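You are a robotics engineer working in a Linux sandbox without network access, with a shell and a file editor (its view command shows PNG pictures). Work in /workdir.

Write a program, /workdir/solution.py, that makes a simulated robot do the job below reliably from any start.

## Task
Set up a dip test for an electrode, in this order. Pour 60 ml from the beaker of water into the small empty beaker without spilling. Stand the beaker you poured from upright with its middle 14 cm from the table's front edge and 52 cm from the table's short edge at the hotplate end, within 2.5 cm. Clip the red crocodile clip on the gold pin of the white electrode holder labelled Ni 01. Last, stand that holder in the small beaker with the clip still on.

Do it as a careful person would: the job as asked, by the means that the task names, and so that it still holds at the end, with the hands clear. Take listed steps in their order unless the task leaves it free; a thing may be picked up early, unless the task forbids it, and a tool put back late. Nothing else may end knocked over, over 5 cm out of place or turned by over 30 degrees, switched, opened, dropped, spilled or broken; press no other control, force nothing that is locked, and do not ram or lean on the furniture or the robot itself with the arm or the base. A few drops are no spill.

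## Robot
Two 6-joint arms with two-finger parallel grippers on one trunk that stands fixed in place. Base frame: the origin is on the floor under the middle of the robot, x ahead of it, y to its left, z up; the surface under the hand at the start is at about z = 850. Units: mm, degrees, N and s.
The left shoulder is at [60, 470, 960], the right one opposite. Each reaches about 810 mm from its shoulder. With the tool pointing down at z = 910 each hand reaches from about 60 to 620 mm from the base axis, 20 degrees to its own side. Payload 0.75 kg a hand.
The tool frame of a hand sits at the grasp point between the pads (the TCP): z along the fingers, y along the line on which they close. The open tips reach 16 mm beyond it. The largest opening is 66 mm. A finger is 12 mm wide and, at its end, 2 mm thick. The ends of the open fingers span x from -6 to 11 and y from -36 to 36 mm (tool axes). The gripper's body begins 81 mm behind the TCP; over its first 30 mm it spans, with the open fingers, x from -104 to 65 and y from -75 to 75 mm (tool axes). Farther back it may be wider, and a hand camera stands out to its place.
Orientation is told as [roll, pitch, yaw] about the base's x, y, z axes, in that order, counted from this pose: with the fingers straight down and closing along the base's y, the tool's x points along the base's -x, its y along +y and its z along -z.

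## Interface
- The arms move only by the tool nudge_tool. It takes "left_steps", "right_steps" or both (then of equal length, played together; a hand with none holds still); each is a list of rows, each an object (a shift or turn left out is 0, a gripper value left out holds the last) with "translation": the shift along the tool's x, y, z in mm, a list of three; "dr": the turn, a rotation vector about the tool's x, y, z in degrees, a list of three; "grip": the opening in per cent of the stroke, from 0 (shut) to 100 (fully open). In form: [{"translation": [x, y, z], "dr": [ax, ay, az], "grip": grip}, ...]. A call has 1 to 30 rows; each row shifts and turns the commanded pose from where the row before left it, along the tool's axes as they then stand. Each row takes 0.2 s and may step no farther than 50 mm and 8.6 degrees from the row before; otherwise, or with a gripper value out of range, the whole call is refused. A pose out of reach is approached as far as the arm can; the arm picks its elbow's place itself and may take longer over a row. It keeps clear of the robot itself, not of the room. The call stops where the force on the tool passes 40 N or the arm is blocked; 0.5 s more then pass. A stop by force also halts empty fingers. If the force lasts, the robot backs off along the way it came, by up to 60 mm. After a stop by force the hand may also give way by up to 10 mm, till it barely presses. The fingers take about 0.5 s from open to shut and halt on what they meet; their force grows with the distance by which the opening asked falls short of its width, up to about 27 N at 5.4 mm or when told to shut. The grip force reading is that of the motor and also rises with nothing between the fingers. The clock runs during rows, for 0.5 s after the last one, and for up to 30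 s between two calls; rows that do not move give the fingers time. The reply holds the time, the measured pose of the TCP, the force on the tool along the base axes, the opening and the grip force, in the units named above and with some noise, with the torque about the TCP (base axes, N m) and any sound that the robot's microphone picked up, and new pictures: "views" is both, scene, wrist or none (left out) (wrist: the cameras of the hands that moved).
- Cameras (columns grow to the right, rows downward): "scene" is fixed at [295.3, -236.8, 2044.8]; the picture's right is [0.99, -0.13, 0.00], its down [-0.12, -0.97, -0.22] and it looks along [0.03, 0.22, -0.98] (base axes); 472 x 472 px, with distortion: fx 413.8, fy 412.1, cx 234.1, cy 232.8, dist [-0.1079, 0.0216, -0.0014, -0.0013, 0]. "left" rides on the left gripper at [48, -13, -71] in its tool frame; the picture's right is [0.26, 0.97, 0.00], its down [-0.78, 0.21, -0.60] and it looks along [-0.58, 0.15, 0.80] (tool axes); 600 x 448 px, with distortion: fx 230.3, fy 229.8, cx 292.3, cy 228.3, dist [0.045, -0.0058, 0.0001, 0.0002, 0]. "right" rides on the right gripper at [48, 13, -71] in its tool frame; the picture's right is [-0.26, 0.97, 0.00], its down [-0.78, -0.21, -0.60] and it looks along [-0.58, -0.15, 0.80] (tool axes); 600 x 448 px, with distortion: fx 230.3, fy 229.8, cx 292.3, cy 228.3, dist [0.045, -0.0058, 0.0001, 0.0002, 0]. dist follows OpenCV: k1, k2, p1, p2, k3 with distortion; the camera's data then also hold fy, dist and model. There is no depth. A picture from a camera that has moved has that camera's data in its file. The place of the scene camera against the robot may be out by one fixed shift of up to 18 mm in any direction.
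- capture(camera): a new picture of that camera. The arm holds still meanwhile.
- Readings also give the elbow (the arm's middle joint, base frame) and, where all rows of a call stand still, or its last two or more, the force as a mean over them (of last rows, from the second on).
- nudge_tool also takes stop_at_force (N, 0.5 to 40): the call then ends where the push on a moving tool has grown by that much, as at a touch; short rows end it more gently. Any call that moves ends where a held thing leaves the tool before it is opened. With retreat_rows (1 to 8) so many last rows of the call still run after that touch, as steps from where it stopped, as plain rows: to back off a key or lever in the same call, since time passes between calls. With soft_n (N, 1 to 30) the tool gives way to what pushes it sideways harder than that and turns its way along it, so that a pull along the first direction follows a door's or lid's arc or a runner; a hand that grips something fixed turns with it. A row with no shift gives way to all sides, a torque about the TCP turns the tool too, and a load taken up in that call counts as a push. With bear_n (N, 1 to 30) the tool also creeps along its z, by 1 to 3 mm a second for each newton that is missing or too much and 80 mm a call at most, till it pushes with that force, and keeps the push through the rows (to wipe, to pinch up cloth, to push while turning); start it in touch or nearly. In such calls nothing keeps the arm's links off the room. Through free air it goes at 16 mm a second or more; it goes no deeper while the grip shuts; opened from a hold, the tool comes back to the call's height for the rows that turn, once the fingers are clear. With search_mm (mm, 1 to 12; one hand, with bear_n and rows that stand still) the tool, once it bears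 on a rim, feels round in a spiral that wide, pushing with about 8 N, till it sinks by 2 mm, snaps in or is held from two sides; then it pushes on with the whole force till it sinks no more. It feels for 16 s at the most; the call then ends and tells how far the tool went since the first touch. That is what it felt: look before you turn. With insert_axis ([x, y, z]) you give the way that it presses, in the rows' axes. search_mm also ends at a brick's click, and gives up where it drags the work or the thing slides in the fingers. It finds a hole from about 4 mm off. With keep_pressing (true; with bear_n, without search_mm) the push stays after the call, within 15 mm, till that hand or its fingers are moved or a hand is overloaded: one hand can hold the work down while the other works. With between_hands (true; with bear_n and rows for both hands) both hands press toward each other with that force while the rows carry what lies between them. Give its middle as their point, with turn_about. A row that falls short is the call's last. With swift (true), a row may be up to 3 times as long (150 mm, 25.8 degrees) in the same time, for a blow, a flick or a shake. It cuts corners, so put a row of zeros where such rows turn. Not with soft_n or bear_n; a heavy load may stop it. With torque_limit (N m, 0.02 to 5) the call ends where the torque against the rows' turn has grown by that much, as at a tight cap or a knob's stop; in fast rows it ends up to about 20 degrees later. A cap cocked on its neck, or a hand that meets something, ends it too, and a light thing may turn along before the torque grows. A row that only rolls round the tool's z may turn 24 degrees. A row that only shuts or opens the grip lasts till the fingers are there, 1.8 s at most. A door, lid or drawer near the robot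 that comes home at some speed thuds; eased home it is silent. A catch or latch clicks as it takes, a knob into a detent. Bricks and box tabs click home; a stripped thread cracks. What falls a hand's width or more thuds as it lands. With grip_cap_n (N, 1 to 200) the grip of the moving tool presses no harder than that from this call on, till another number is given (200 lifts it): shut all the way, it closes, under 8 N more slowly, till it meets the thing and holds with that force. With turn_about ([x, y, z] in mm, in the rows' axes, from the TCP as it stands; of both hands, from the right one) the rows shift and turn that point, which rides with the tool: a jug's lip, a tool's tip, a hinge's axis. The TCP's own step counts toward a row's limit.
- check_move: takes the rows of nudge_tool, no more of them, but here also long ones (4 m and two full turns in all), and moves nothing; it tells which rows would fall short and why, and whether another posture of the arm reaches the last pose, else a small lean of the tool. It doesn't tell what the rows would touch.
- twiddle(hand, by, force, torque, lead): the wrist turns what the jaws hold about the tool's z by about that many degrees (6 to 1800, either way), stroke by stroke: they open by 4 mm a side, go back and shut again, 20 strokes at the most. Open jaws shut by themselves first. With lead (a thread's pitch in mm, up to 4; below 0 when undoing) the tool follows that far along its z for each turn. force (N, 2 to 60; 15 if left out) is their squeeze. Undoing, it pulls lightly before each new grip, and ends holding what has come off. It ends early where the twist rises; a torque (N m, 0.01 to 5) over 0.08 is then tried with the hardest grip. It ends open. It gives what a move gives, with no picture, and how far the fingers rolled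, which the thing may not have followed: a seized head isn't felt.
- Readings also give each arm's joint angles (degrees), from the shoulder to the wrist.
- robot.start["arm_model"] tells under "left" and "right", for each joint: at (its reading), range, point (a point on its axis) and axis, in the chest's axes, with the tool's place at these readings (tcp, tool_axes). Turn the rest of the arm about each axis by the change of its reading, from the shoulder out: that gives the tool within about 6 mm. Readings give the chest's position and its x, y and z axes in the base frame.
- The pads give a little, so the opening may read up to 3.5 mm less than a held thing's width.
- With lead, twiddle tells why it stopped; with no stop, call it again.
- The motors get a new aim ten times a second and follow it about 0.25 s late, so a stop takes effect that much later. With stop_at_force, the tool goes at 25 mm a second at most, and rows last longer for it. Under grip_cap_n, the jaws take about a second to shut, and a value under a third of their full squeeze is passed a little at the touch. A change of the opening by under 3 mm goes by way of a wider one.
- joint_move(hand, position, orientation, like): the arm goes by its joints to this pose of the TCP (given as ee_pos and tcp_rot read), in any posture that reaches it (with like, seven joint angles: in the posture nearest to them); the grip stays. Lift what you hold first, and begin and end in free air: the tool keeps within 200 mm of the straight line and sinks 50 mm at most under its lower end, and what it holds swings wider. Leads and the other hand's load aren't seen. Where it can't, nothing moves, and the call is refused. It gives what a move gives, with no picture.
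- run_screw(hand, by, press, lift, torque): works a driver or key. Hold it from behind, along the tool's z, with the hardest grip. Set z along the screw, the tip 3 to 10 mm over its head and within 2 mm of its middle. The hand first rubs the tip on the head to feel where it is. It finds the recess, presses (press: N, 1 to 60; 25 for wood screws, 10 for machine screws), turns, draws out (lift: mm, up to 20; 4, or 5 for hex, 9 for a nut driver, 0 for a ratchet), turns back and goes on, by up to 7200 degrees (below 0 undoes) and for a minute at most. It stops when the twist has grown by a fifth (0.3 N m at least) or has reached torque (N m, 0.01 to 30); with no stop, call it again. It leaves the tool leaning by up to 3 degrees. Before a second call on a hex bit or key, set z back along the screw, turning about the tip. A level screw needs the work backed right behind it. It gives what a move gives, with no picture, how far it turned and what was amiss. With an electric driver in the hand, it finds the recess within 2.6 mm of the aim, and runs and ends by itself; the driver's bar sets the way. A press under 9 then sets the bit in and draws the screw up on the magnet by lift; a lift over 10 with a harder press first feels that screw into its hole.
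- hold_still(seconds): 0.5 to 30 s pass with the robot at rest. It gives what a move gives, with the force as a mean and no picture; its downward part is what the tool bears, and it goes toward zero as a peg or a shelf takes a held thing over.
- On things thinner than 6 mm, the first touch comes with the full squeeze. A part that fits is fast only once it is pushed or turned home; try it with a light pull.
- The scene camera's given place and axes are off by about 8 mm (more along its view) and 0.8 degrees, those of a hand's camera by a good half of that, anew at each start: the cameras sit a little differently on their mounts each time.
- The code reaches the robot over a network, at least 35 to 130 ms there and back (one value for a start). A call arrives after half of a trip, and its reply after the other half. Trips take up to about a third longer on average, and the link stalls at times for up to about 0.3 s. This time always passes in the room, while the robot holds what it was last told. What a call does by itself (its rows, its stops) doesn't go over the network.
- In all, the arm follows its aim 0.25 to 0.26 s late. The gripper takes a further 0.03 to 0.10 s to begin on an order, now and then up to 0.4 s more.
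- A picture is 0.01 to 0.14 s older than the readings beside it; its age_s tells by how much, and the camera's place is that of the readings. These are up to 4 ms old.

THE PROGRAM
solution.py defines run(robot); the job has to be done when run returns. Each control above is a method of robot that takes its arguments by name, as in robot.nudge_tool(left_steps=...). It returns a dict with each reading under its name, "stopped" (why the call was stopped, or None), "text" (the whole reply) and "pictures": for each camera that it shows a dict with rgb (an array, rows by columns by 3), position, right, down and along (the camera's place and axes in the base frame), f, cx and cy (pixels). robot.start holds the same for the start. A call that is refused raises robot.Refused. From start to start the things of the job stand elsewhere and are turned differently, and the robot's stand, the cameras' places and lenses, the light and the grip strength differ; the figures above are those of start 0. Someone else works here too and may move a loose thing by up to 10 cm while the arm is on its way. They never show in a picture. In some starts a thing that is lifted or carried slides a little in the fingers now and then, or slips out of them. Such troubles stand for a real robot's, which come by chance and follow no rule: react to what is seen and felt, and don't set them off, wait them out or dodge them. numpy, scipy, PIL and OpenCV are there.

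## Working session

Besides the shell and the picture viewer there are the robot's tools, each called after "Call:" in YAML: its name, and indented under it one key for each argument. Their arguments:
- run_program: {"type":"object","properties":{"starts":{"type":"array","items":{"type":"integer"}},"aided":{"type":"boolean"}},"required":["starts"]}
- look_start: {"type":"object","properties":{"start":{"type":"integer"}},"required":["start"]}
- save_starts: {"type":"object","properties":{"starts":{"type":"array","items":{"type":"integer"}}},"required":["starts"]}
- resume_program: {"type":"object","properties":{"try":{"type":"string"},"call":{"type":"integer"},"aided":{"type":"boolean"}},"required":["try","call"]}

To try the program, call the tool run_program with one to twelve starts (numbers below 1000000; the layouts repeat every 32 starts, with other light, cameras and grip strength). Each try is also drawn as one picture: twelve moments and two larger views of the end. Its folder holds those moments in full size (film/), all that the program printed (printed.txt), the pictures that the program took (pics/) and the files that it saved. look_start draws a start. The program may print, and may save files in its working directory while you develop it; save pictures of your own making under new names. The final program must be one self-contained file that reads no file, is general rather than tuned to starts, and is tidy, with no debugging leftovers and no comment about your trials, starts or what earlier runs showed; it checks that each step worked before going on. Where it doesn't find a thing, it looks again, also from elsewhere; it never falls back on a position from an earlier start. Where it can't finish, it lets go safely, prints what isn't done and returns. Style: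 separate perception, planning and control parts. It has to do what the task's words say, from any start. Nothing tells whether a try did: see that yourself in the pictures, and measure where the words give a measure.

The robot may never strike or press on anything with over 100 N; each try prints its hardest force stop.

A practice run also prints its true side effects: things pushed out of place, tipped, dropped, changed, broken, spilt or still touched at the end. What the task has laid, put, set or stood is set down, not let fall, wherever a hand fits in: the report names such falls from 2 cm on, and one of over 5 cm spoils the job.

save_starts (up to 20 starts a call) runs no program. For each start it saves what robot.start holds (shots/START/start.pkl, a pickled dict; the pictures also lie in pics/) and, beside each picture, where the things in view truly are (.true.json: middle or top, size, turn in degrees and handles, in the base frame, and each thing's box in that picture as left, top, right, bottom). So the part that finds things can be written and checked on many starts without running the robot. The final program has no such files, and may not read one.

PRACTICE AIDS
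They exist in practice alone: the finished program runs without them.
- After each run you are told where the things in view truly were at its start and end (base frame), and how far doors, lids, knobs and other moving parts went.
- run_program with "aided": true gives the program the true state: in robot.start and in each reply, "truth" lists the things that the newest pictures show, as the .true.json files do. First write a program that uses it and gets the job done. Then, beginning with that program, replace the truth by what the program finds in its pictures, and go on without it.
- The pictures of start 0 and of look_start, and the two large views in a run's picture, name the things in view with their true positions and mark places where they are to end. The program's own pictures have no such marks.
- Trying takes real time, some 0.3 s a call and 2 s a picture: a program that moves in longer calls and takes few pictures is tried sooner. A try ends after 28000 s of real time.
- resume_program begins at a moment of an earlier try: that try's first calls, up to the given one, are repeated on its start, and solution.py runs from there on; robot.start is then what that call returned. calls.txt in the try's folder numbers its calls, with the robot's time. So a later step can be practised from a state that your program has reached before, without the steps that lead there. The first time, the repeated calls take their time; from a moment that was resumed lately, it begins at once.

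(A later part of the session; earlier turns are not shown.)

```bash
cd /workdir && cat parts/60_arm.py dev/dev_common.py dev/e10.py dev/util.py
```

```text
# ================================================================== control

class Stopped(Failure):
    """The robot ended a move early."""


class Arm:
    """One arm: moves its tool along true poses, making up for the joints' play and sag."""

    ROW_TIME = 0.2
    PLAY = np.array([[-0.25, 0.25], [0.2, 2.3], [-0.1, 0.8], [-0.35, 0.35], [-0.35, 0.4], [-0.3, 0.3]])

    def __init__(self, robot, side):
        self.robot, self.side = robot, side
        self.chain = Chain(robot.start, side)
        self.take(robot.start)
        self.first_view = View(robot.start["pictures"][side])
        self.calibration = Calibration(self.chain, self.reading.inverse() @ self.first_view.pose)
        self.play = self.PLAY.copy()
        self.command = self.aim = None
        self.load = None
        self.fingers_known = False
        self.heard = ""

    # ---- readings

    def take(self, reply):
        self.reply = reply
        self.reading = Pose(np.array(reply[self.side + "_ee_pos"]), from_rpy(reply[self.side + "_tcp_rot"]))
        self.q = self.joints_behind(self.reading)
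        self.opening = reply[self.side + "_grip_width"]
        self.force = np.array(reply[self.side + "_wrist_force"])

    def joints_behind(self, reading):
        """The joint readings, refined by the finer reading of the tool's pose."""
        told = np.array(self.reply[self.side + "_joint angles"])[self.chain.used]
        tool, points, axes = self.chain.links(told)
        jac = np.vstack([np.radians(np.cross(axes, tool.pos - points)).T, 2 * axes.T, np.eye(6)])
        miss = np.concatenate([reading.pos - tool.pos, 2 * rotation_vector(reading.rot @ tool.rot.T), np.zeros(6)])
        return told + np.linalg.lstsq(jac, miss, rcond=None)[0]

    @property
    def pose(self):
        return self.calibration.tool(self.q)

    def outside(self, opening=None):
        """Points on the hand and on what it carries, in the tool frame."""
        hand = hand_points(self.opening if opening is None else opening)
        return hand if self.load is None else np.vstack([hand, self.load])

    def look(self):
        """A picture of the hand's camera, placed truly in the table frame."""
        return self.place(View(self.robot.capture(camera=self.side)["pictures"][self.side]))

    def place(self, view):
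        mount = self.calibration.mount()
        view.pose = self.pose @ mount
        if self.fingers_known:
            view.free = clear_of_fingers(view, mount, self.opening)
        camera, view.holes = pose_over_lattice(view)
        view.anchored = camera is not None
        if view.anchored:
            view.pose = camera
            self.calibration.add(self.q, camera, lasting=self.load is None)
        view.tool = view.pose @ self.calibration.mount().inverse()
        return view

    # ---- motion

    def take_command(self):
        """Command the posture that the arm has, so that later rows start from a known pose."""
        self.aim = self.q - self.play.mean(1)
        self.command = self.chain.forward(self.aim)
        like = np.zeros(7)
        like[self.chain.used] = self.aim
        self.take(self.robot.joint_move(hand=self.side, position=self.command.pos.tolist(),
                                        orientation=to_rpy(self.command.rot).tolist(), like=like.tolist()))

    def aims_for(self, postures):
        """Joint aims that drag the joints through these postures, and which way each joint last went."""
        held, aim, pushed = self.q, self.aim, np.zeros(6)
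        aims = []
        for q in postures:
            way = np.sign(q - held) * (abs(q - held) > [0.03, 0.04, 0.05, 0.12, 0.12, 0.2])
            aim = np.where(way > 0, q - self.play[:, 0], np.where(way < 0, q - self.play[:, 1], aim))
            held, pushed = np.where(way != 0, q, held), np.where(way != 0, way, pushed)
            aims.append(aim)
        return aims, pushed

    def learn_play(self, pushed):
        """Move the ends of each joint's dead band toward the lag that it now shows."""
        lag = self.q - self.aim
        if abs(lag - self.play.mean(1)).max() > 4:
            return
        for joint, (low, high) in enumerate(self.play):
            if lag[joint] < low - 0.3 or lag[joint] > high + 0.3:
                self.play[joint] += 0.6 * (lag[joint] - np.clip(lag[joint], low, high))
            if pushed[joint]:
                end = 0 if pushed[joint] > 0 else 1
                self.play[joint, end] += 0.5 * (lag[joint] - self.play[joint, end])
        self.play.sort(axis=1)

    def send(self, commands, grip=None, **options):
        """Play these commanded poses, one a row."""
        rows = []
        for command in commands:
            distance, angle = self.command.gap(command)
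            count = max(1, math.ceil(distance / 48), math.ceil(angle / 8.4))
            start = self.command
            for index in range(count):
                step = start.toward(command, (index + 1) / count)
                change = self.command.inverse() @ step
                rows.append({"translation": change.pos.tolist(), "dr": rotation_vector(change.rot).tolist()})
                self.command = step
        if grip is not None:
            rows[0]["grip"] = float(np.clip(100 * grip / STROKE, 0, 100))
        for first in range(0, len(rows), 30):
            self.take(self.robot.nudge_tool(**{self.side + "_steps": rows[first:first + 30]}, **options))
            self.heard += str(self.reply.get("heard") or "")
            if self.reply["stopped"]:
                reason = self.reply["stopped"]
                if "now the measured one" in reason:
                    self.command, self.aim = self.reading, self.q
                else:
                    self.take_command()
                raise Stopped(f"the {self.side} arm was {reason}")

    def follow(self, postures, **options):
        """Take the arm through these postures, one a row."""
        aims, pushed = self.aims_for(postures)
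        self.send([self.chain.forward(aim) for aim in aims], **options)
        self.aim = nearest(self.chain.inverse(self.command), self.q)
        self.learn_play(pushed)

    def trace(self, poses, **options):
        """Take the tool through these true poses, one a row."""
        postures = [self.q]
        for pose in poses:
            postures.append(nearest(self.calibration.postures(pose), postures[-1]))
            if postures[-1] is None:
                raise Failure(f"the {self.side} arm can't reach {pose.pos.round()}")
        self.follow(postures[1:], **options)

    def paced(self, durations):
        """For each row, the leg of the way and how far along it, starting and ending gently."""
        times = np.cumsum([0, *np.maximum(durations, 1e-3)])
        count = math.ceil(1.3 * times[-1] / self.ROW_TIME)
        shares = np.arange(1, count + 1) / count
        places = np.interp((shares - 0.3 * np.sin(2 * np.pi * shares) / (2 * np.pi)) * times[-1], times, np.arange(len(times)))
        legs = np.minimum(places.astype(int), len(durations) - 1)
        return zip(legs, places - legs)

    def move(self, *poses, speed=120.0, turn_speed=30.0, **options):
        """Go in straight lines through these poses."""
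        stops = [self.pose, *poses]
        durations = [max(distance / speed, angle / turn_speed) for distance, angle in map(Pose.gap, stops, stops[1:])]
        self.trace([stops[leg].toward(stops[leg + 1], share) for leg, share in self.paced(durations)], **options)

    def swing(self, postures, speed=220.0, turn_speed=40.0):
        """Go by the joints through these postures."""
        stops = [self.q, *postures]
        durations = []
        for start, end in zip(stops, stops[1:]):
            poses = [self.chain.forward(q) for q in np.linspace(start, end, 6)]
            distance, angle = 5 * np.max(list(map(Pose.gap, poses, poses[1:])), axis=0)
            durations.append(max(distance / speed, angle / turn_speed, abs(end - start).max() / 60))
        self.follow([stops[leg] + share * (stops[leg + 1] - stops[leg]) for leg, share in self.paced(durations)])

    def settle(self, pose, within=1.0, angle=1.0, tries=6):
        """Correct the tool's pose until it is this near."""
        for _ in range(tries):
            distance, turn = self.pose.gap(pose)
            if distance < within and turn < angle:
                break
            self.trace([pose])

    def grip(self, opening, **options):
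        self.send([self.command], grip=opening, **options)
import pickle
np.set_printoptions(precision=1,suppress=True,linewidth=170)
SH=np.array([12.5,-12.5,0])
def pack(d):
    d=dict(d); d['pictures']={k:dict(p,rgb=cv2.imencode('.png',p['rgb'])[1]) for k,p in (d.get('pictures') or {}).items()}; return d
def unpack(d):
    d=dict(d); d['pictures']={k:dict(p,rgb=cv2.imdecode(p['rgb'],1)) for k,p in d['pictures'].items()}; return d
REC=[]
REPLAY=None
class Spy:
    """dev: remembers the newest truth, records and replays"""
    def __init__(s,robot):
        s.r=robot; s.Refused=robot.Refused; s.truth={}; s.n=0; s.old=[]
        if REPLAY: s.old=pickle.load(open(f'/workdir/runs/{REPLAY[0]}/rec.pkl','rb'))[:REPLAY[1]+1]
        s.start=unpack(s.old[0][1]) if s.old else robot.start
        REC.append(('start',pack(s.start))); s.note(s.start)
    def note(s,d):
        for t in d.get('truth') or []:
            if t['name']=='electrode holder' and t['centre'][0]>700: continue
            s.truth[t['name']]=t
    def __getattr__(s,k):
        def f(**kw):
            s.n+=1
            if s.n<len(s.old):
                assert s.old[s.n][0]==k,(s.n,k,s.old[s.n][0]); d=unpack(s.old[s.n][1])
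                if s.n==len(s.old)-1: print('------ live from here')
            else: d=getattr(s.r,k)(**kw)
            REC.append((k,pack(d))); s.note(d)
            if d.get('stopped') or 'heard' in d.get('text',''): print('  !!',s.n,d.get('stopped'),d.get('heard'),[l for l in d['text'].split('\n') if 'heard' in l])
            return d
        return f
    def at(s,name): return np.array(s.truth[name]['centre'])+SH
VIEWS=[]
def keep(v,tag,**k):
    ok,b=cv2.imencode('.png',v.rgb)
    VIEWS.append(dict(tag=tag,png=b,pos=v.pose.pos,rot=v.pose.rot,focal=v.focal,centre=v.centre,dist=v.dist,free=np.packbits(v.free),tool=(v.tool.pos,v.tool.rot) if hasattr(v,'tool') else None,anchored=getattr(v,'anchored',None),**k)); return v
def dumpviews(): pickle.dump(VIEWS,open('views.pkl','wb')); pickle.dump(REC,open('rec.pkl','wb'))
SURVEY={'left':[((360,520,1070),75,10),((340,330,1080),-85,8),((480,330,1070),-100,8),((400,60,1060),-20,10),((350,190,1080),0,5)],
 'right':[((340,-250,1080),85,8),((480,-200,1060),100,10),((400,-60,1060),20,10),((380,-190,1070),0,5)]}
PARK={'left':((300,400,1070),-20,10),'right':((300,-400,1070),20,10)}
def run(robot):
    try: go(Spy(robot))
    finally: dumpviews()
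def go(rb):
    A={s:Arm(rb,s) for s in ('left','right')}; L,R=A['left'],A['right']
    beakers=[]
    def space(a,**k):
        o=L if a is R else R
        return Space(a.calibration,a.outside(),cKDTree(arm_points(o.calibration,o.q,o.outside())),beakers,700,**k)
    def goto(a,p,az,ln):
        q=nearest(a.calibration.postures(Pose(np.array(p,float),tool_rotation(az,ln))),np.array([0,0,90,0,90,0]))
        w=space(a,floor=110).route(a.q,q); a.swing(w)
    def look(a,tag): return keep(a.look(),tag,truth={k:dict(v) for k,v in rb.truth.items()},side=a.side)
    first={s:a.place(a.first_view) for s,a in A.items()}
    for a in (L,R): a.take_command()
    goto(R,*PARK['right'])
    for s,a in A.items():
        V=[first[s]]
        for p in SURVEY[s]: goto(a,*p); V.append(a.look())
        a.calibration.set_mount_shift(camera_shift_on_mount(V,a.calibration.nominal_mount)); a.fingers_known=True
        for v in V:
            q=[q for q,c in a.calibration.sightings if c is v.pose]
            if q: v.pose=v.pose.shifted(-whole_steps(a.calibration.misfit(q[0],v.pose,a.calibration.values)[:3]))
        sh=whole_steps(SH-a.calibration.values[12:]); a.calibration.shift_table(sh)
        for v in V:
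            v.pose=v.pose.shifted(sh); v.free=clear_of_fingers(v,a.calibration.mount(),a.opening); keep(v,'survey'+s,truth={k:dict(v) for k,v in rb.truth.items()},side=s)
        print(s,a.calibration.values,[len(v.holes) for v in V])
        beakers[:]=[Beaker(WATER_BEAKER,at_height(rb.at('rinse beaker'),0)),Beaker(SMALL_BEAKER,at_height(rb.at('small beaker'),0))]
        if a is L:
            for b in beakers:
                a.swing(space(a).viewpoint(a.q,at_height(b.foot,b.kind.height),[140,170],lambda d:math.degrees(math.acos(-d[2]))/10)); look(a,'top'+b.kind.name[0])
            goto(a,*PARK[s])
        else:
            b=beakers[1]
            a.swing(space(a).viewpoint(a.q,at_height(b.foot,40),[190,230],lambda d:abs(math.degrees(math.acos(-d[2]))-40)/10)); look(a,'watch')
            for n in ('electrode holder','red crocodile clip'):
                a.swing(space(a).viewpoint(a.q,rb.at(n),[150,190],lambda d:math.degrees(math.acos(-d[2]))/10)); look(a,'top'+n[0])
import json,cv2,numpy as np,sys
np.set_printoptions(precision=2,suppress=True,linewidth=170)
def loadpic(f):
    p=json.load(open(f.replace('.png','.json'))); p['rgb']=cv2.imread(f)[:,:,::-1].copy(); return p
import glob,pickle,time
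def load_parts(g,pat='[0-5]'):
    for f in sorted(glob.glob(f'/workdir/parts/{pat}*.py')): exec(compile(open(f).read(),f,'exec'),g)
def load_views(run,g):
    out=[]
    for d in pickle.load(open(f'/workdir/runs/{run}/views.pkl','rb')):
        rgb=cv2.imdecode(d['png'],1)
        v=g['View'](dict(rgb=rgb,position=d['pos'],right=d['rot'][:,0],down=d['rot'][:,1],along=d['rot'][:,2],f=d['focal'][0],fy=d['focal'][1],cx=d['centre'][0],cy=d['centre'][1],dist=d['dist']))
        v.free=np.unpackbits(d['free'])[:v.grey.size].reshape(v.grey.shape).copy(); v.tag=d['tag']; v.d=d; v.anchored=d['anchored']
        v.tool=g['Pose'](*d['tool']) if d['tool'] else None
        out.append(v)
    return out
def top(v,c,half,step,h,tick=5):
    ticks=np.arange(-half,half+step/2,step); x,y=np.meshgrid(c[0]+ticks,c[1]+ticks,indexing='ij')
    P=np.stack([x,y,np.full_like(x,850+h)],-1); im=v.sample(v.rgb[:,:,::-1].copy(),P).copy()
    for ax in (0,1):
      for t in np.arange(np.ceil((c[ax]-half)/tick)*tick,c[ax]+half,tick):
        i=int(round((t-c[ax]+half)/step))
        cv2.line(im,*(((0,i),(6,i)) if ax==0 else ((i,0),(i,6))),(0,255,255),1)
        if t%(2*tick)==0: cv2.putText(im,'%d'%t,(8,i+4) if ax==0 else (i-14,18),0,.38,(0,255,255),1)
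    return im
def overlay(v,shape,pose,half=40,scale=4,centre=None,im=None,gain=1):
    c=v.project(pose.pos if centre is None else centre)
    M=np.array([[scale,0,scale*(half-c[0])],[0,scale,scale*(half-c[1])]],float)
    im=cv2.warpAffine(np.clip(v.rgb[:,:,::-1]*float(gain),0,255).astype(np.uint8),M,(int(2*half*scale),)*2,flags=cv2.INTER_CUBIC)
    for sh,po in (zip(shape,pose if isinstance(pose,list) else [pose]) if isinstance(shape,list) else [(shape,pose)]):
      for l in sh.lines(po.local(v.pose.pos)):
        for p in v.project(po.apply(l.points)): cv2.circle(im,tuple(np.round(M@[*p,1]).astype(int)),1,(0,255,0),-1)
    return im
```

```bash
cd /workdir && for f in e7 e8 e9 t8 t9 t11 t12 t13 layouts sv moves; do echo "#### $f"; cat dev/$f.py; done
```

```text
#### e7
VAR={(550,130):(1,2),(499,94):(1,8),(478,225):(1,25),(454,157):(0,25),(420,230):(0,8)}
def run(robot):
    try: go(Spy(robot))
    finally: dumpviews()
def go(rb):
    spout,rate=VAR[tuple(int(x) for x in rb.truth['rinse beaker']['centre'][:2])]
    L=prep(rb,'left'); R=prep(rb,'right')
    R.move(Pose(np.array([330,-250,1050.]),tool_rotation(60,30)))
    yaw=rb.truth['rinse beaker']['yaw']
    az=yaw+50 if spout else -30; lean=60; H=36; REL=-50 if spout or yaw<-150 else 10
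    Rg=tool_rotation(az,lean)
    c=rb.at('rinse beaker'); G=Pose(at_height(c,H),Rg)
    L.jump(G.shifted(-heading(az)*70+UP*90)); keep(L.look(),'pre')
    c=rb.at('rinse beaker'); G=Pose(at_height(c,H),Rg)
    L.move(G.shifted(-heading(az)*70+UP*90),G.shifted(-heading(az)*70)); keep(L.look(),'pre')
    c=rb.at('rinse beaker'); G=Pose(at_height(c,H),Rg)
    L.move(G.shifted(-heading(az)*45)); L.settle(G.shifted(-heading(az)*45))
    L.move(G,speed=25)
    L.grip(0); L.grip(0); v=keep(L.look(),'gripped'); print('variant',spout,rate,'grip',L.opening,'moved',rb.at('rinse beaker')-c)
    L.loaded=True
    B=L.pose.inverse()@Pose(at_height(rb.at('rinse beaker'),0),np.eye(3))
    L.move(L.pose.shifted(UP*70),speed=40); v=keep(L.look(),'lifted')
    s=rb.at('small beaker')
    W=camera_pose(R,at_height(s+heading(-135)*130,160),at_height(s,35))
    R.move(W.shifted(UP*40),W); keep(R.look(),'watch',small=s)
    s=rb.at('small beaker'); sb=Beaker(SMALL_BEAKER,at_height(s,0))
    d=heading(az+REL); axis=np.cross(UP,d); pts=np.vstack([hand_points(60),B.apply(beaker_points(WATER_BEAKER))]); r=38 if spout else 33
    def pour(t):
        rot=rotation(axis*t); back=np.interp(t,[0,36,60],[45,6,6])
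        for h in range(12,100):
            lip=at_height(s-d*back,71+h); T=Pose(lip-rot@(d*r+UP*84),rot)@B.inverse(); w=T.apply(pts)
            if gap_to_beaker(w,sb)>3 and w[:,2].min()>865: break
        return T
    L.move(pour(0),speed=50); L.move(*[pour(x) for x in (10,20,30)],speed=30,turn_speed=8); keep(L.look(),'L30'); L.settle(pour(30),2)
    rb.hold_still(seconds=1.5); keep(R.look(),'pour30',small=rb.at('small beaker'))
    ts=np.linspace(30,56,int(26/rate/0.2)+1)[1:]
    L.follow([pour(t) for t in ts]); keep(R.look(),'pour56',small=s)
    for k in range(2): rb.hold_still(seconds=1.0); keep(R.look(),f'held{k}',small=s)
    keep(L.look(),'L56'); print('tilt',rb.truth['rinse beaker']['tilt'],rb.at('small beaker')-s)
    L.move(*[pour(x) for x in np.linspace(56,0,7)[1:]],speed=100,turn_speed=30)
    rb.hold_still(seconds=2.0); keep(R.look(),'after',small=s)
#### e8
def run(robot):
    try: go(Spy(robot))
    finally: dumpviews()
def show(rb,tag):
    for n in ('red crocodile clip','electrode holder'):
        t=rb.truth[n]; print('   ',tag,n[:9],rb.at(n)-[0,0,850],t['yaw'],t['tilt'],t['size'])
def go(rb):
    L=prep(rb,'left'); R=prep(rb,'right')
    c=rb.at('red crocodile clip'); h=rb.at('electrode holder')
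    tip=at_height(c+[-5.5,26.5,0],5.5)
    Rg=tool_rotation(90,0)
    G=Pose(at_height(tip+[5.5,-31+4,0],17.2),Rg)
    R.jump(G.shifted(UP*90)); R.grip(40); keep(R.look(),'above')
    W=camera_pose(L,at_height(tip+[-60,140,0],100),tip)
    L.move(W.shifted(UP*60),W); keep(L.look(),'L0')
    R.move(G.shifted(UP*20)); keep(R.look(),'low'); R.settle(G.shifted(UP*20),0.7)
    R.move(G,speed=20); R.settle(G,0.8); keep(R.look(),'at'); print('err',R.pose.pos-G.pos); keep(L.look(),'Lat'); show(rb,'at')
    for w in (0,):
        R.grip(w); R.grip(w); keep(R.look(),f'g{w}'); print(w,R.opening,R.reply['right_grasp_force']); show(rb,f'g{w}')
    keep(L.look(),'Lg')
    R.move(G.shifted(UP*40),speed=30); keep(R.look(),'lifted'); keep(L.look(),'Llifted'); show(rb,'lifted')
    pin=at_height(h+[-59,0,0],8)
    P=Pose(pin+[-27.5-6,-5.2,10.6],tool_rotation(0,0))
    W=camera_pose(L,at_height(pin+[-10,140,0],70),pin)
    L.move(W.shifted(UP*30),W)
    R.move(P.shifted(UP*40),speed=60); keep(R.look(),'over'); show(rb,'over')
    R.move(P,speed=30); keep(R.look(),'front'); R.settle(P,0.5,tries=10); keep(R.look(),'front'); keep(L.look(),'Lfront'); show(rb,'front'); print(R.pose.pos-P.pos)
    print('call',rb.n)
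    for k in (4,8,11,14,17,20):
        Q=P.shifted([k,0,0]); R.move(Q,speed=8); keep(R.look(),f'push{k}'); keep(L.look(),f'Lpush{k}'); print(k,R.pose.pos-Q.pos,R.force); show(rb,k)
    R.move(R.pose.shifted(np.array([-10.,0,0])),speed=8); keep(R.look(),'pull'); show(rb,'pull')
    R.grip(40); R.move(R.pose.shifted(UP*50),speed=30); keep(R.look(),'open'); keep(L.look(),'Lopen'); show(rb,'open')
#### e9
def run(robot):
    try: go(Spy(robot))
    finally: dumpviews()
def show(rb,tag):
    for n in ('red crocodile clip','electrode holder'):
        t=rb.truth[n]; print('   ',tag,n[:9],rb.at(n)-[0,0,850],t['yaw'],t['tilt'],t['size'])
def go(rb):
    L=prep(rb,'left'); R=prep(rb,'right')
    c=rb.at('red crocodile clip'); h=rb.at('electrode holder')
    tip=at_height(c+[-5.5,26.5,0],5.5)
    Rg=tool_rotation(90,0)
    G=Pose(at_height(tip+[5.5,-31+4,0],17.2),Rg)
    R.jump(G.shifted(UP*90)); R.grip(40); keep(R.look(),'above')
    W=camera_pose(L,at_height(tip+[-60,140,0],100),tip)
    L.move(W.shifted(UP*60),W); keep(L.look(),'L0')
    R.move(G.shifted(UP*20)); keep(R.look(),'low'); R.settle(G.shifted(UP*20),0.7)
    R.move(G,speed=20); R.settle(G,0.8); keep(R.look(),'at'); print('err',R.pose.pos-G.pos); keep(L.look(),'Lat'); show(rb,'at')
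    for w in (0,):
        R.grip(w); R.grip(w); keep(R.look(),f'g{w}'); print(w,R.opening,R.reply['right_grasp_force']); show(rb,f'g{w}')
    keep(L.look(),'Lg')
    R.move(G.shifted(UP*40),speed=30); keep(R.look(),'lifted'); keep(L.look(),'Llifted'); show(rb,'lifted')
    pin=at_height(h+[-59,0,0],8)
    P=Pose(pin+[-27.5-6,-5.2,10.6],tool_rotation(0,0))
    W=camera_pose(L,at_height(pin+[-10,140,0],70),pin)
    L.move(W.shifted(UP*30),W)
    R.move(P.shifted(UP*40),speed=60); keep(R.look(),'over'); show(rb,'over')
    R.move(P,speed=30); keep(R.look(),'front'); R.settle(P,0.5,tries=10); keep(R.look(),'front'); keep(L.look(),'Lfront'); show(rb,'front'); print(R.pose.pos-P.pos)
    print('call',rb.n)
    for k in (4,8,11,14,17,20):
        Q=P.shifted([k,0,0]); R.move(Q,speed=8); keep(R.look(),f'push{k}'); keep(L.look(),f'Lpush{k}'); print(k,R.pose.pos-Q.pos,R.force); show(rb,k)
    R.move(R.pose.shifted(np.array([-10.,0,0])),speed=8); keep(R.look(),'pull'); show(rb,'pull')
    R.grip(40); R.move(R.pose.shifted(UP*50),speed=30); keep(R.look(),'open'); keep(L.look(),'Lopen'); show(rb,'open')
    print('call',rb.n)
    h=rb.at('electrode holder'); s=rb.at('small beaker')
    cap=at_height(h+[-32.5,-0.5,0],7.5); Rg=tool_rotation(181,-33)
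    G=Pose(cap-Rg@[4,0,11.8],Rg)
    W=camera_pose(L,at_height([300,260,0],170),at_height([420,0,0],90)); R.move(R.pose.shifted(np.array([0,-120,60.]))); L.move(L.pose.shifted(np.array([-40,0,40.])),L.pose.shifted(np.array([-70,0,150.])),W)
    R.jump(G.shifted(UP*80),near=np.array([50,30,80,0,60,-130.])); print(R.q); keep(R.look(),'habove')
    R.move(G.shifted(UP*15)); keep(R.look(),'hlow'); R.settle(G.shifted(UP*15)); R.move(G,speed=20); R.settle(G); keep(R.look(),'hat')
    R.grip(0); R.grip(0); keep(R.look(),'hgrip'); print(R.opening); show(rb,'hgrip')
    H=R.pose.inverse()@Pose(cap+[91.5,0,-2],np.eye(3))
    R.move(R.pose.shifted(UP*110),speed=50); keep(R.look(),'hlift'); keep(L.look(),'Lhlift'); show(rb,'hlift')
    AZ=85; TILT=18
    Rf=tool_rotation(AZ,57+TILT)
    def at_tip(p): return Pose(p-Rf@H.pos,Rf)
    foot=at_height(s+heading(AZ)*4,3)
    q0=R.q.copy(); q1,m=R.calibration.joints(at_tip(foot+UP*85-heading(AZ)*70),np.array([45,30,80,-60,40,60.])); print(q0,q1,m)
    for k in range(3):
        R.move(*[R.calibration.tool(q0+(q1-q0)*(k+t)/3) for t in np.linspace(0.1,1,10)],speed=80,turn_speed=25); keep(R.look(),f'hturn{k}'); keep(L.look(),f'Lhturn{k}'); show(rb,'turn'); print(R.q)
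    R.move(at_tip(foot+UP*85),speed=50); keep(R.look(),'hover'); keep(L.look(),'Lhover'); show(rb,'hover'); s=rb.at('small beaker');foot=at_height(s+heading(AZ)*4,3)
    R.move(at_tip(foot+UP*10),speed=30); keep(R.look(),'hin'); R.move(at_tip(foot),speed=10); R.settle(at_tip(foot)); keep(R.look(),'hin'); keep(L.look(),'Lhin'); show(rb,'in')
    R.grip(22); R.grip(36);  keep(R.look(),'hopen'); keep(L.look(),'Lhopen'); show(rb,'open')
    R.move(R.pose.shifted(-Rf[:,2]*80),speed=30); keep(R.look(),'hback'); keep(L.look(),'Lhback'); show(rb,'back')
    rb.hold_still(seconds=5); keep(L.look(),'Lend'); show(rb,'end')
REPLAY=('013_start9',81)
#### t8
import sys; sys.path.insert(0,'dev')
from util import *; from mont import mont
load_parts(globals(),'[0-3]'); SH=np.array([12.5,-11.8,0])
hs=np.arange(8,76,.25); rows=[]; curves=[]
for run in sorted(glob.glob('runs/01[67]*')):
    V=load_views(run[5:],globals())
    k=WATER_BEAKER; t=V[6].d['truth']['rinse beaker']; c=at_height(np.array(t['centre'])+SH,0)
    b,_=with_spout(V[:8],Beaker(k,c))
    W=[v for v in V[:13] if 70<norm((v.pose.pos-b.foot)[:2])<230 and v.sees(b.foot+k.ring(30,60)).mean()>.9]
    for v in W:
        ring=k.ring(28.4,0,72); ring=ring[ring[:,0]<-4]@rotation(azimuth_of(v.pose.pos-b.foot)*UP).T
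        P=b.foot+ring+hs[:,None,None]*UP; e=v.pose.pos-at_height(b.foot,60)
        R=-v.sample(blurred(v.channels['red'],.7),P); L=v.sample(blurred(v.channels['light'],.7),P)
        r=R.mean(1); l=np.median(L,1)
        d=-np.gradient(ndimage.gaussian_filter1d(r,3))*4; dl=-np.gradient(ndimage.gaussian_filter1d(l,3))*4
        print(run[5:],'d %3.0f el %2.0f'%(norm(e),np.degrees(np.arcsin(e[2]/norm(e)))),hs[d.argmax()],'%.3f'%d.max(),'2nd %.3f'%d[abs(hs-hs[d.argmax()])>6].max(),hs[r.argmax()],hs[160:][dl[160:].argmax()])
        curves.append((r-r[-20:].mean(),l-l[-20:].mean()))
im=np.zeros((700,1400,3),np.uint8)
for r,l in curves:
    cv2.polylines(im,[np.c_[(hs-8)*20,300-r*1800].astype(np.int32)],False,(255,200,100)); cv2.polylines(im,[np.c_[(hs-8)*20,600-l*500].astype(np.int32)],False,(200,200,200))
for h in range(10,76,5): cv2.putText(im,'|%d'%h,((h-8)*20-2,690),0,.5,(0,255,255))
cv2.imwrite('view/a.png',im)
#### t9
import sys; sys.path.insert(0,'dev')
from util import *; from mont import mont
load_parts(globals(),'[0-3]'); SH=np.array([12.5,-11.8,0])
ims=[]
for run in sorted(glob.glob('runs/01[67]*')):
    V=load_views(run[5:],globals())
    for v in V[:6]: v.holes=pose_over_lattice(v)[1]
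    f=-table_edge(V[:6],-heading(0)); e=table_edge(V[:6],heading(90))
    print(run,f,e)
    for i,n,k,off in ((14,'electrode holder',HOLDER,[-32.5,0,0]),(15,'red crocodile clip',CLIP,[-5.5,26,0])):
        c=np.array(V[i].d['truth'][n]['centre'])+SH+off; t0=time.time()
        C=lying_candidates(V[8:13],k,[f+215,-150],215); t1=time.time()
        p,s=fit_lying([V[i]],k,C[0][0],4)
        print('   ',n[0],'%.1fs'%(t1-t0),(C[0][0].pos-c)[:2],np.array([x[1] for x in C]),(p.pos-c)[:2],'%.1f %.2f'%(azimuth_of(p.rot[:,0]),s),p.rot[2,2])
        if len(ims)<8: ims.append(overlay(V[i],k,p,*((110,2.2,p.apply([30,0,0])) if k is HOLDER else (55,4.4,p.apply([-25,0,0])))))
mont(ims,4,'view/a.png')
#### t11
import sys; sys.path.insert(0,'dev')
from util import *; from mont import mont
load_parts(globals(),'[0-3]'); SH=np.array([12.5,-11.8,0])
ims=[];lab=[]
for run,ids in (('009_start0',[35,36,37,38,39]),('010_start0',[41,42]),('011_start1',[17]),('011_start7',[17])):
    V=load_views(run,globals())
    for i in ids:
        v=V[i]; s=at_height(v.d['small'],0); b=fit_beaker([v],SMALL_BEAKER,s,3); print(run,i,v.anchored,b.foot-s,b.score)
        s=b.foot
        az=azimuth_of(v.pose.pos-s)+np.arange(-75,75,.5); h=np.arange(72,-2,-1/6.)
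        P=s+25*np.array([heading(a) for a in az])+h[:,None,None]*UP
        im=v.sample(v.rgb[:,:,::-1].copy(),P).copy(); im=np.clip(im*1.4,0,255).astype(np.uint8)
        for t in range(0,71,5): cv2.putText(im,'-%d'%t,(0,(72-t)*6+4),0,.4,(0,255,255)); cv2.line(im,(145,(72-t)*6),(155,(72-t)*6),(0,255,255))
        hs=np.arange(5,60,.25); out=[]
        for sel in (slice(0,15),slice(21,None)):
            pass
        ring=SMALL_BEAKER.ring(23.3,0,72); line=closed_line(ring,'light',.05); R=rotation(azimuth_of(v.pose.pos-s)*UP)
        m,seen=line_match(v,line,s+hs[:,None]*UP,np.tile(R,(len(hs),1,1)),.5)
        near=ring[:,0]>8; far=ring[:,0]<-8
        pl=np.zeros((len(h),80,3),np.uint8)
        for sel,col in ((near,(0,255,0)),(far,(255,128,0))):
            p=m[:,sel].mean(1); cv2.polylines(pl,[np.c_[10+p*90,(72-hs)*6].astype(np.int32)],False,col); out.append(hs[p.argmax()])
        print('   ',out,hs[m.mean(1).argmax()],m.mean(1).max())
        ims.append(np.hstack([im,pl])); lab.append(f'{run} {i}')
mont(ims,5,'view/a.png',1,lab)
#### t12
import sys; sys.path.insert(0,'dev')
from util import *; from layouts import layouts
load_parts(globals(),'[0-6]'); SH=np.array([12.5,-11.8,0])
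class Rb: start=pickle.load(open('shots/0/start.pkl','rb'))
L,R=Arm(Rb,'left'),Arm(Rb,'right')
for a in (L,R): a.calibration.values[12:]=SH
def qat(a,p,az,ln): return nearest(a.calibration.postures(Pose(np.array(p,float),tool_rotation(az,ln))),np.array([0,0,90,0,90,0]))
L.q=qat(L,(300,400,1070),-20,10); R.q=qat(R,(300,-400,1070),20,10)
LAY=layouts()
def scene(s):
    T=LAY[s]; f=lambda n:at_height(np.array(T[n]['centre'])+SH,0); e=np.array(T['optical table front edge']['top'])+SH
    return Beaker(WATER_BEAKER,f('rinse beaker'),T['rinse beaker']['yaw']),Beaker(SMALL_BEAKER,f('small beaker'),T['small beaker']['yaw']),at_height(e+[6,100,0],0),e
def space(a,beakers,e,**k):
    o=L if a is R else R
    return Space(a.calibration,a.outside(),cKDTree(arm_points(o.calibration,o.q,o.outside())),beakers,e[0]-134+470,**k)
if __name__=='__main__':
  tilts=(tilt_leaving(150),tilt_leaving(90)); print(tilts,tilt_leaving(95),tilt_leaving(0))
  for s in range(int(sys.argv[1]),32,2):
    water,small,goal,e=scene(s); t0=time.time(); sp=space(L,[water,small],e,floor=95)
    P=plan_pour(sp,L.q,water,small,tilts)
    if P is None: print(s,'NO PLAN',water.foot,water.spout,'%.1fs'%(time.time()-t0)); continue
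    route,pour,way=P; t1=time.time(); hi=pour.held.inverse(); way=np.array(way)
    q0=nearest(L.calibration.postures(pour.pose(0)),way[-20])
    S=plan_standing(sp,q0,pour.held,places_around(goal,small))
    print(s,'%.1fs'%(t1-t0),'spout',water.spout,'aside %d h %d dir %d'%(-azimuth_of(hi.rot[:,2]),hi.pos[2],pour.direction),'fall',np.array([pour.fall(t) for t in (38,47,57)]),'min q5 %.0f q2 %.0f'%(abs(way[:,4]).min(),way[:,2].min()),'n',len(way),'top %.0f'%max((L.calibration.tool(q)@pour.held).pos[2]-850 for q in way[:-20]),S and (len(S[0]),S[1]-goal,S[2]))
#### t13
exec(open('dev/t12.py').read().split("if __name__")[0])
tilts=(tilt_leaving(150),tilt_leaving(90)); rng=np.random.default_rng(int(sys.argv[1])); MOVE=len(sys.argv)>2
for s in list(range(int(sys.argv[1])%2,32,2))*(3 if MOVE else 1):
    water,small,goal,e=scene(s); t0=time.time(); txt=''
    holder=HOLDER.lying(e+[66-32.5,-170,0],0); clip=CLIP.lying(e+[146-5.5,-251-1,0],90)
    while MOVE:
        s2=replace(small,foot=small.foot+rng.uniform(50,100)*heading(rng.uniform(0,360))); w2=water
        if rng.random()<.3: s2,w2=small,replace(water,foot=water.foot+rng.uniform(50,100)*heading(rng.uniform(0,360)))
        if norm(s2.foot-w2.foot)>85 and s2.distance(holder.apply(HOLDER.surface()))>15 and s2.distance(clip.apply(CLIP.surface()))>15 and min(s2.foot[0],w2.foot[0])>e[0]-134+50 and norm(s2.foot-goal)>70: small,water=s2,w2; break
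    for k in range(3):
        sp=space(L,[water,small],e,floor=95)
        P=plan_pour(sp,L.q,water,small,tilts)
        if P: break
        T=plan_turn(sp,L.q,water,small,goal,tilts)
        if T is None: txt+=' NOTURN'; break
        txt+=' turn %d->%d moved %d'%(water.spout,T[3],norm(T[2]-water.foot)); water=replace(water,spout=T[3],foot=T[2])
    if P is None: txt+=' NO POUR %s %s'%(water.foot,small.foot)
    else:
        route,pour,way=P; hi=pour.held.inverse(); way=np.array(way)
        q0=nearest(L.calibration.postures(pour.pose(0)),way[-20])
        S=plan_standing(sp,q0,pour.held,places_around(goal,small),range(-180,180,15))
        txt+=' aside %d dir %d stand %s'%(-azimuth_of(hi.rot[:,2]),pour.direction,S and len(S[0]))
    t1=time.time()
    sp=space(R,[replace(water,foot=goal),small],e,floor=85)
    C=plan_clipping(sp,R.q,clip,holder); H=plan_holder(sp,R.q,holder,small); M=''
    if not(C and H):
        M=plan_room(sp,R.q,holder,clip,small,lambda h:plan_clipping(sp,R.q,clip,h) and plan_holder(sp,R.q,h,small)); M='NO ROOM %s'%small.foot if M is None else ('room',M[2][:2],holder.local(M[1].pos))
    if not MOVE or 'NO' in txt+str(M) or 'None' in txt: print(s,'%.1fs'%(t1-t0),txt,'| %.1fs'%(time.time()-t1),(small.foot-holder.pos)[:2],'clip',C and C[1],'holder',H and H[1],M)
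#### layouts
import json,glob,pickle,numpy as np
def layouts():
    out=[]
    for s in range(32):
        T={}
        for f in sorted(glob.glob(f'/workdir/shots/{s}/pics/*.true.json')):
            d=json.load(open(f)); d=d if isinstance(d,list) else d.get('things',d)
            for t in d:
                if not(t['name']=='electrode holder' and t['centre'][0]>700): T[t['name']]=t
        out.append(T)
    return out
if __name__=='__main__':
    for s,T in enumerate(layouts()):
        e=np.array(T['optical table front edge']['top'][:2]); 
        g=lambda n:(T[n]['centre'][:2],int(T[n]['yaw'])) if n in T else None
        h=np.array(e)+[66,-170]
        print(s,e,g('rinse beaker'),g('small beaker'),'rel holder',np.array(T['small beaker']['centre'][:2])-h, 'rel goal',np.array(T['small beaker']['centre'][:2])-e-[6,100],g('electrode holder'))
#### sv
# sv.py run cols scale [x0 y0 x1 y1] -- patterns
import sys,re; sys.path.insert(0,'/workdir/dev')
from util import *; from mont import mont
load_parts(globals())
a=sys.argv[1:]; k=a.index('--'); V=load_views(a[0],globals())
if len(a)==k+1: print([(i,v.tag) for i,v in enumerate(V)]); sys.exit()
sel=[(i,v) for i,v in enumerate(V) if any(re.fullmatch(p,v.tag) or p==str(i) for p in a[k+1:])]
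b=list(map(int,a[3:k])) or [0,0,999,999]
mont([v.rgb[b[1]:b[3],b[0]:b[2],::-1].copy() for i,v in sel],int(a[1]),'/workdir/view/a.png',float(a[2]),[f'{i} {v.tag}' for i,v in sel])
#### moves
import pickle,sys,numpy as np
for r in sys.argv[1:]:
    R=pickle.load(open(f'runs/{r}/rec.pkl','rb')); last={}; 
    for i,(k,d) in enumerate(R):
        if 't' in d: st=d
        for t in d.get('truth') or []:
            n=t['name']
            if n in('rinse beaker','small beaker','red crocodile clip') or (n=='electrode holder' and t['centre'][0]<700):
                c=np.array(t['centre']); 
                dist=lambda s:int(np.linalg.norm(np.array(s['left_ee_pos'])-last[n][0])),lambda s:int(np.linalg.norm(np.array(s['right_ee_pos'])-last[n][0]))
                if n in last and np.linalg.norm(c-last[n][0])>3 and min(dist[0](last[n][2]),dist[1](last[n][2]))>60:
                    print(r,n,last[n][0],'->',c,'calls',last[n][1],i,[(j,round(R[j][1]['t']),dist[0](R[j][1]),dist[1](R[j][1])) for j in range(max(0,last[n][1]-6),i+1) if 't' in R[j][1]])
                last[n]=(c,i,st)
```

View /workdir/start0/pics/000_scene.png

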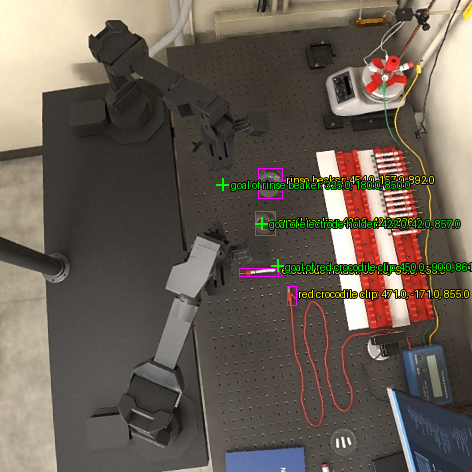

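```bash
cd /workdir && python dev/layouts.py; python dev/moves.py $(ls runs | grep -E '^01[0-7]') 2>&1 | cut -c1-400; python dev/t9.py
```

```text
0 [325.  80.] ([454.0, 157.0], -161) ([422.0, 42.0], 31) rel holder [ 31. 132.] rel goal [  91. -138.] ([391.0, -90.0], -90)
1 [425.  80.] ([550.0, 130.0], -90) ([461.0, 96.0], 125) rel holder [-30. 186.] rel goal [ 30. -84.] ([491.0, -90.0], -90)
2 [375.  80.] ([494.0, 243.0], -51) ([391.0, 64.0], -81) rel holder [-50. 154.] rel goal [  10. -116.] ([441.0, -90.0], -90)
3 [325.  80.] ([444.0, 252.0], 39) ([343.0, 26.0], 62) rel holder [-48. 116.] rel goal [  12. -154.] ([391.0, -90.0], -90)
4 [375. 130.] ([481.0, 176.0], -124) ([373.0, 31.0], 78) rel holder [-68.  71.] rel goal [  -8. -199.] ([441.0, -40.0], -90)
5 [375.  30.] ([502.0, 155.0], 13) ([433.0, -41.0], 11) rel holder [-8. 99.] rel goal [  52. -171.] ([441.0, -140.0], -90)
6 [425.  30.] ([548.0, 121.0], -134) ([521.0, -83.0], -154) rel holder [30. 57.] rel goal [  90. -213.] ([491.0, -140.0], -90)
7 [375.  30.] ([499.0, 94.0], -92) ([425.0, -29.0], -71) rel holder [-16. 111.] rel goal [  44. -159.] ([441.0, -140.0], -90)
8 [325.  80.] ([451.0, 157.0], -174) ([421.0, -21.0], -152) rel holder [30. 69.] rel goal [  90. -201.] ([391.0, -90.0], -90)
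9 [375.  80.] ([462.0, 191.0], 17) ([437.0, 84.0], 169) rel holder [ -4. 174.] rel goal [ 56. -96.] ([441.0, -90.0], -90)
10 [425.  80.] ([481.0, 123.0], 96) ([367.0, 66.0], -100) rel holder [-124.  156.] rel goal [ -64. -114.] ([491.0, -90.0], -90)
11 [375.  30.] ([509.0, 95.0], 115) ([413.0, 14.0], 159) rel holder [-28. 154.] rel goal [  32. -116.] ([441.0, -140.0], -90)
12 [375.  30.] ([473.0, 142.0], 91) ([452.0, -6.0], -67) rel holder [ 11. 134.] rel goal [  71. -136.] ([441.0, -140.0], -90)
13 [375.  80.] ([464.0, 191.0], 83) ([410.0, -20.0], -15) rel holder [-31.  70.] rel goal [  29. -200.] ([441.0, -90.0], -90)
14 [325.  80.] ([456.0, 255.0], 83) ([382.0, 72.0], 169) rel holder [ -9. 162.] rel goal [  51. -108.] ([391.0, -90.0], -90)
15 [375.  30.] ([454.0, 220.0], 118) ([360.0, 30.0], 173) rel holder [-81. 170.] rel goal [ -21. -100.] ([441.0, -140.0], -90)
16 [425.  80.] ([496.0, 213.0], 70) ([477.0, 10.0], -148) rel holder [-14. 100.] rel goal [  46. -170.] ([491.0, -90.0], -90)
17 [375.  30.] ([503.0, 144.0], 95) ([443.0, -34.0], 17) rel holder [  2. 106.] rel goal [  62. -164.] ([441.0, -140.0], -90)
18 [375.  80.] ([505.0, 166.0], 15) ([390.0, 74.0], -51) rel holder [-51. 164.] rel goal [   9. -106.] ([441.0, -90.0], -90)
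19 [425.  80.] ([493.0, 148.0], -3) ([421.0, 18.0], 178) rel holder [-70. 108.] rel goal [ -10. -162.] ([491.0, -90.0], -90)
20 [425.  80.] ([539.0, 224.0], -148) ([516.0, -26.0], 172) rel holder [25. 64.] rel goal [  85. -206.] ([491.0, -90.0], -90)
21 [375.  80.] ([478.0, 225.0], -107) ([393.0, 36.0], 75) rel holder [-48. 126.] rel goal [  12. -144.] ([441.0, -90.0], -90)
22 [425.  80.] ([555.0, 143.0], -106) ([475.0, 20.0], 80) rel holder [-16. 110.] rel goal [  44. -160.] ([491.0, -90.0], -90)
23 [375.  30.] ([428.0, 68.0], 173) ([324.0, -25.0], 141) rel holder [-117.  115.] rel goal [ -57. -155.] ([441.0, -140.0], -90)
24 [375.  80.] ([490.0, 202.0], 154) ([382.0, 81.0], -167) rel holder [-59. 171.] rel goal [  1. -99.] ([441.0, -90.0], -90)
25 [375.  80.] ([492.0, 214.0], -165) ([473.0, 23.0], -132) rel holder [ 32. 113.] rel goal [  92. -157.] ([441.0, -90.0], -90)
26 [375. 130.] ([434.0, 195.0], -148) ([322.0, 131.0], -59) rel holder [-119.  171.] rel goal [-59. -99.] ([441.0, -40.0], -90)
27 [375.  30.] ([447.0, 200.0], 62) ([409.0, 35.0], -84) rel holder [-32. 175.] rel goal [ 28. -95.] ([441.0, -140.0], -90)
28 [375. 130.] ([506.0, 271.0], -135) ([463.0, 82.0], -40) rel holder [ 22. 122.] rel goal [  82. -148.] ([441.0, -40.0], -90)
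29 [375.  80.] ([494.0, 177.0], -49) ([449.0, 68.0], 153) rel holder [  8. 158.] rel goal [  68. -112.] ([441.0, -90.0], -90)
30 [375.  80.] ([420.0, 230.0], -105) ([358.0, 25.0], -140) rel holder [-83. 115.] rel goal [ -23. -155.] ([441.0, -90.0], -90)
31 [325. 130.] ([402.0, 236.0], 33) ([386.0, 24.0], -68) rel holder [-5. 64.] rel goal [  55. -206.] ([391.0, -40.0], -90)
Traceback (most recent call last):
  File "/workdir/dev/moves.py", line 3, in <module>
    R=pickle.load(open(f'runs/{r}/rec.pkl','rb')); last={};
                  ~~~~^^^^^^^^^^^^^^^^^^^^^^^^^^
FileNotFoundError: [Errno 2] No such file or directory: 'runs/010_start0/rec.pkl'
runs/016_start2 253.0 687.0
    e 2.8s [-0.5 -0.2] [0.38 0.38 0.18 0.18 0.11 0.11 0.08 0.08] [-0.3 -0.6] 0.1 0.43 0.9993908270190955
    r 3.6s [ 0.24 -0.09] [0.31 0.28 0.17 0.16 0.16 0.16 0.13 0.12] [-0.08 -0.38] 89.6 0.42 0.9999999999999998
runs/016_start6 303.0 636.0
    e 2.7s [-0.75 -0.2 ] [0.38 0.38 0.17 0.17 0.09 0.09 0.08 0.06] [-0.26 -0.6 ] 0.2 0.39 0.9993908270190957
    r 3.4s [0.3  0.03] [0.27 0.27 0.15 0.12 0.11 0.11 0.09 0.08] [-0.42 -0.18] 90.1 0.38 0.9999999999999996
runs/017_start1 303.0 686.0
    e 2.7s [-0.25 -0.33] [0.38 0.38 0.16 0.16 0.12 0.12 0.1  0.09] [-0.45 -0.73] 0.1 0.37 0.9993908270190957
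    r 3.3s [0.55 0.17] [0.27 0.25 0.17 0.16 0.16 0.15 0.15 0.13] [-0.61 -0.22] 90.1 0.38 0.9999999999999998
runs/017_start10 303.0 686.0
    e 2.7s [-0.38 -0.33] [0.4  0.4  0.16 0.16 0.11 0.11 0.1  0.09] [-0.68 -0.83] 0.3 0.39 0.9993908270190955
    r 3.4s [ 0.55 -0.08] [0.28 0.27 0.17 0.17 0.16 0.15 0.15 0.12] [-0.47 -0.17] 90.3 0.40 0.9999999999999997
runs/017_start14 203.0 686.0
    e 2.5s [-0.25 -0.2 ] [0.39 0.39 0.18 0.18 0.12 0.12 0.08 0.08] [ 0.25 -0.5 ] 0.1 0.43 0.9993908270190958
    r 3.2s [0.15 0.15] [0.3  0.27 0.13 0.13 0.12 0.12 0.12 0.11] [-0.13 -0.04] 89.5 0.40 0.9999999999999998
runs/017_start20 303.0 687.0
    e 2.6s [-1.04 -0.33] [0.37 0.36 0.15 0.15 0.11 0.11 0.1  0.09] [-0.44 -0.73] 0.1 0.37 0.9993908270190955
    r 3.3s [ 0.17 -0.09] [0.25 0.24 0.16 0.16 0.15 0.15 0.14 0.11] [-0.55 -0.17] 90.3 0.37 0.9999999999999997
runs/017_start23 253.0 637.0
    e 2.5s [-0.5  -0.32] [0.4  0.4  0.17 0.17 0.12 0.12 0.12 0.11] [ 0.1  -0.52] 0.1 0.42 0.9993908270190957
    r 3.2s [ 0.19 -0.05] [0.29 0.25 0.17 0.17 0.14 0.13 0.12 0.1 ] [-0.15 -0.24] 89.4 0.41 0.9999999999999999
runs/017_start26 253.0 736.0
    e 2.6s [-0.29 -0.16] [0.37 0.37 0.15 0.15 0.09 0.08 0.07 0.07] [-0.59 -0.76] 0.2 0.39 0.9993908270190953
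    r 3.2s [0.58 0.41] [0.25 0.23 0.13 0.13 0.12 0.11 0.11 0.1 ] [-0.52 -0.38] 90.0 0.38 0.9999999999999999
runs/017_start28 253.0 736.0
    e 2.6s [-0.25 -0.2 ] [0.38 0.38 0.17 0.17 0.11 0.11 0.08 0.07] [-0.45 -0.7 ] 0.1 0.40 0.9993908270190958
    r 3.5s [ 0.09 -0.1 ] [0.28 0.26 0.15 0.15 0.14 0.14 0.12 0.11] [-0.42 -0.5 ] 89.7 0.40 0.9999999999999997
runs/017_start3 203.0 687.0
    e 2.8s [-0.17  0.01] [0.36 0.36 0.17 0.17 0.11 0.11 0.08 0.08] [-0.06 -0.49] 0.2 0.41 0.9993908270190955
    r 3.4s [-0.11  0.19] [0.28 0.25 0.14 0.13 0.13 0.12 0.12 0.1 ] [-0.25  0.09] 89.7 0.36 0.9999999999999999
runs/017_start31 203.0 739.0
    e 2.8s [-0.42 -0.24] [0.39 0.39 0.18 0.18 0.08 0.07 0.07 0.07] [-0.22 -0.54] 0.2 0.40 0.9993908270190954
    r 3.6s [0.28 0.15] [0.29 0.27 0.13 0.13 0.13 0.13 0.12 0.12] [-0.18 -0.54] 89.6 0.39 0.9999999999999997
runs/017_start4 253.0 736.0
    e 3.0s [-0.54 -0.08] [0.38 0.38 0.16 0.16 0.1  0.1  0.08 0.08] [-0.44 -0.68] 0.2 0.39 0.9993908270190955
    r 3.5s [0.4  0.03] [0.26 0.24 0.15 0.15 0.13 0.13 0.11 0.11] [-0.5  -0.26] 89.9 0.38 0.9999999999999998
runs/017_start5 253.0 636.0
    e 2.9s [-0.5  -0.45] [0.4  0.4  0.17 0.17 0.13 0.13 0.12 0.11] [-0.1  -0.55] 0.2 0.43 0.9993908270190958
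    r 3.7s [ 0.02 -0.18] [0.3  0.26 0.18 0.16 0.14 0.12 0.12 0.11] [-0.16 -0.18] 89.6 0.42 0.9999999999999999
runs/017_start8 203.0 687.0
    e 3.0s [-0.25 -0.2 ] [0.38 0.38 0.17 0.17 0.11 0.11 0.08 0.08] [-0.55 -0.6 ] 0.2 0.42 0.9993908270190957
    r 3.7s [0.28 0.03] [0.29 0.27 0.15 0.14 0.14 0.14 0.13 0.13] [-0.28 -0.37] 89.6 0.40 0.9999999999999998
```

```bash
cd /workdir && ls runs; python dev/moves.py $(cd runs; ls -d */rec.pkl | cut -d/ -f1) 2>&1 | cut -c1-400; python - <<'E'
import json
for f in ['shots/0/pics/000_scene.true.json']:
    d=json.load(open('/workdir/'+f)); 
    for t in (d if isinstance(d,list) else d['things']): print(t)
E
```

```text
002_start1
004_start0
005_start0
005_start3
006_start0
006_start3
007_start0
008_start0
009_start0
010_start0
011_start0
011_start1
011_start21
011_start30
011_start7
012_start9
013_start9
014_start9
015_start9
016_start2
016_start6
017_start1
017_start10
017_start14
017_start20
017_start23
017_start26
017_start28
017_start3
017_start31
017_start4
017_start5
017_start8
Traceback (most recent call last):
  File "/workdir/dev/moves.py", line 6, in <module>
    for t in d.get('truth') or []:
             ^^^^^
AttributeError: 'str' object has no attribute 'get'
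{'name': 'rinse beaker', 'centre': [454.0, 157.0, 892.0], 'size': [67.0, 65.0, 84.0], 'yaw': -161.0, 'tilt': 0, 'foot_top_z': [850.0, 934.0], 'box': [258, 168, 282, 198]}
{'name': 'small beaker', 'centre': [422.0, 42.0, 886.0], 'size': [56.0, 54.0, 71.0], 'yaw': 31.0, 'tilt': 0, 'foot_top_z': [850.0, 921.0], 'box': [255, 211, 275, 235]}
{'name': 'optical table front edge', 'top': [325.0, 80.0, 850.0], 'size': [1120.0, 250.0], 'yaw': -90.0}
{'name': 'red crocodile clip', 'centre': [471.0, -171.0, 855.0], 'size': [23.0, 11.0, 52.0], 'yaw': 0.0, 'tilt': 90, 'foot_top_z': [850.0, 861.0], 'box': [287, 286, 296, 305]}
{'name': 'electrode holder', 'centre': [391.0, -90.0, 856.0], 'size': [15.0, 15.0, 118.0], 'yaw': -90.0, 'tilt': 88, 'foot_top_z': [847.0, 866.0], 'box': [239, 268, 278, 276]}
```

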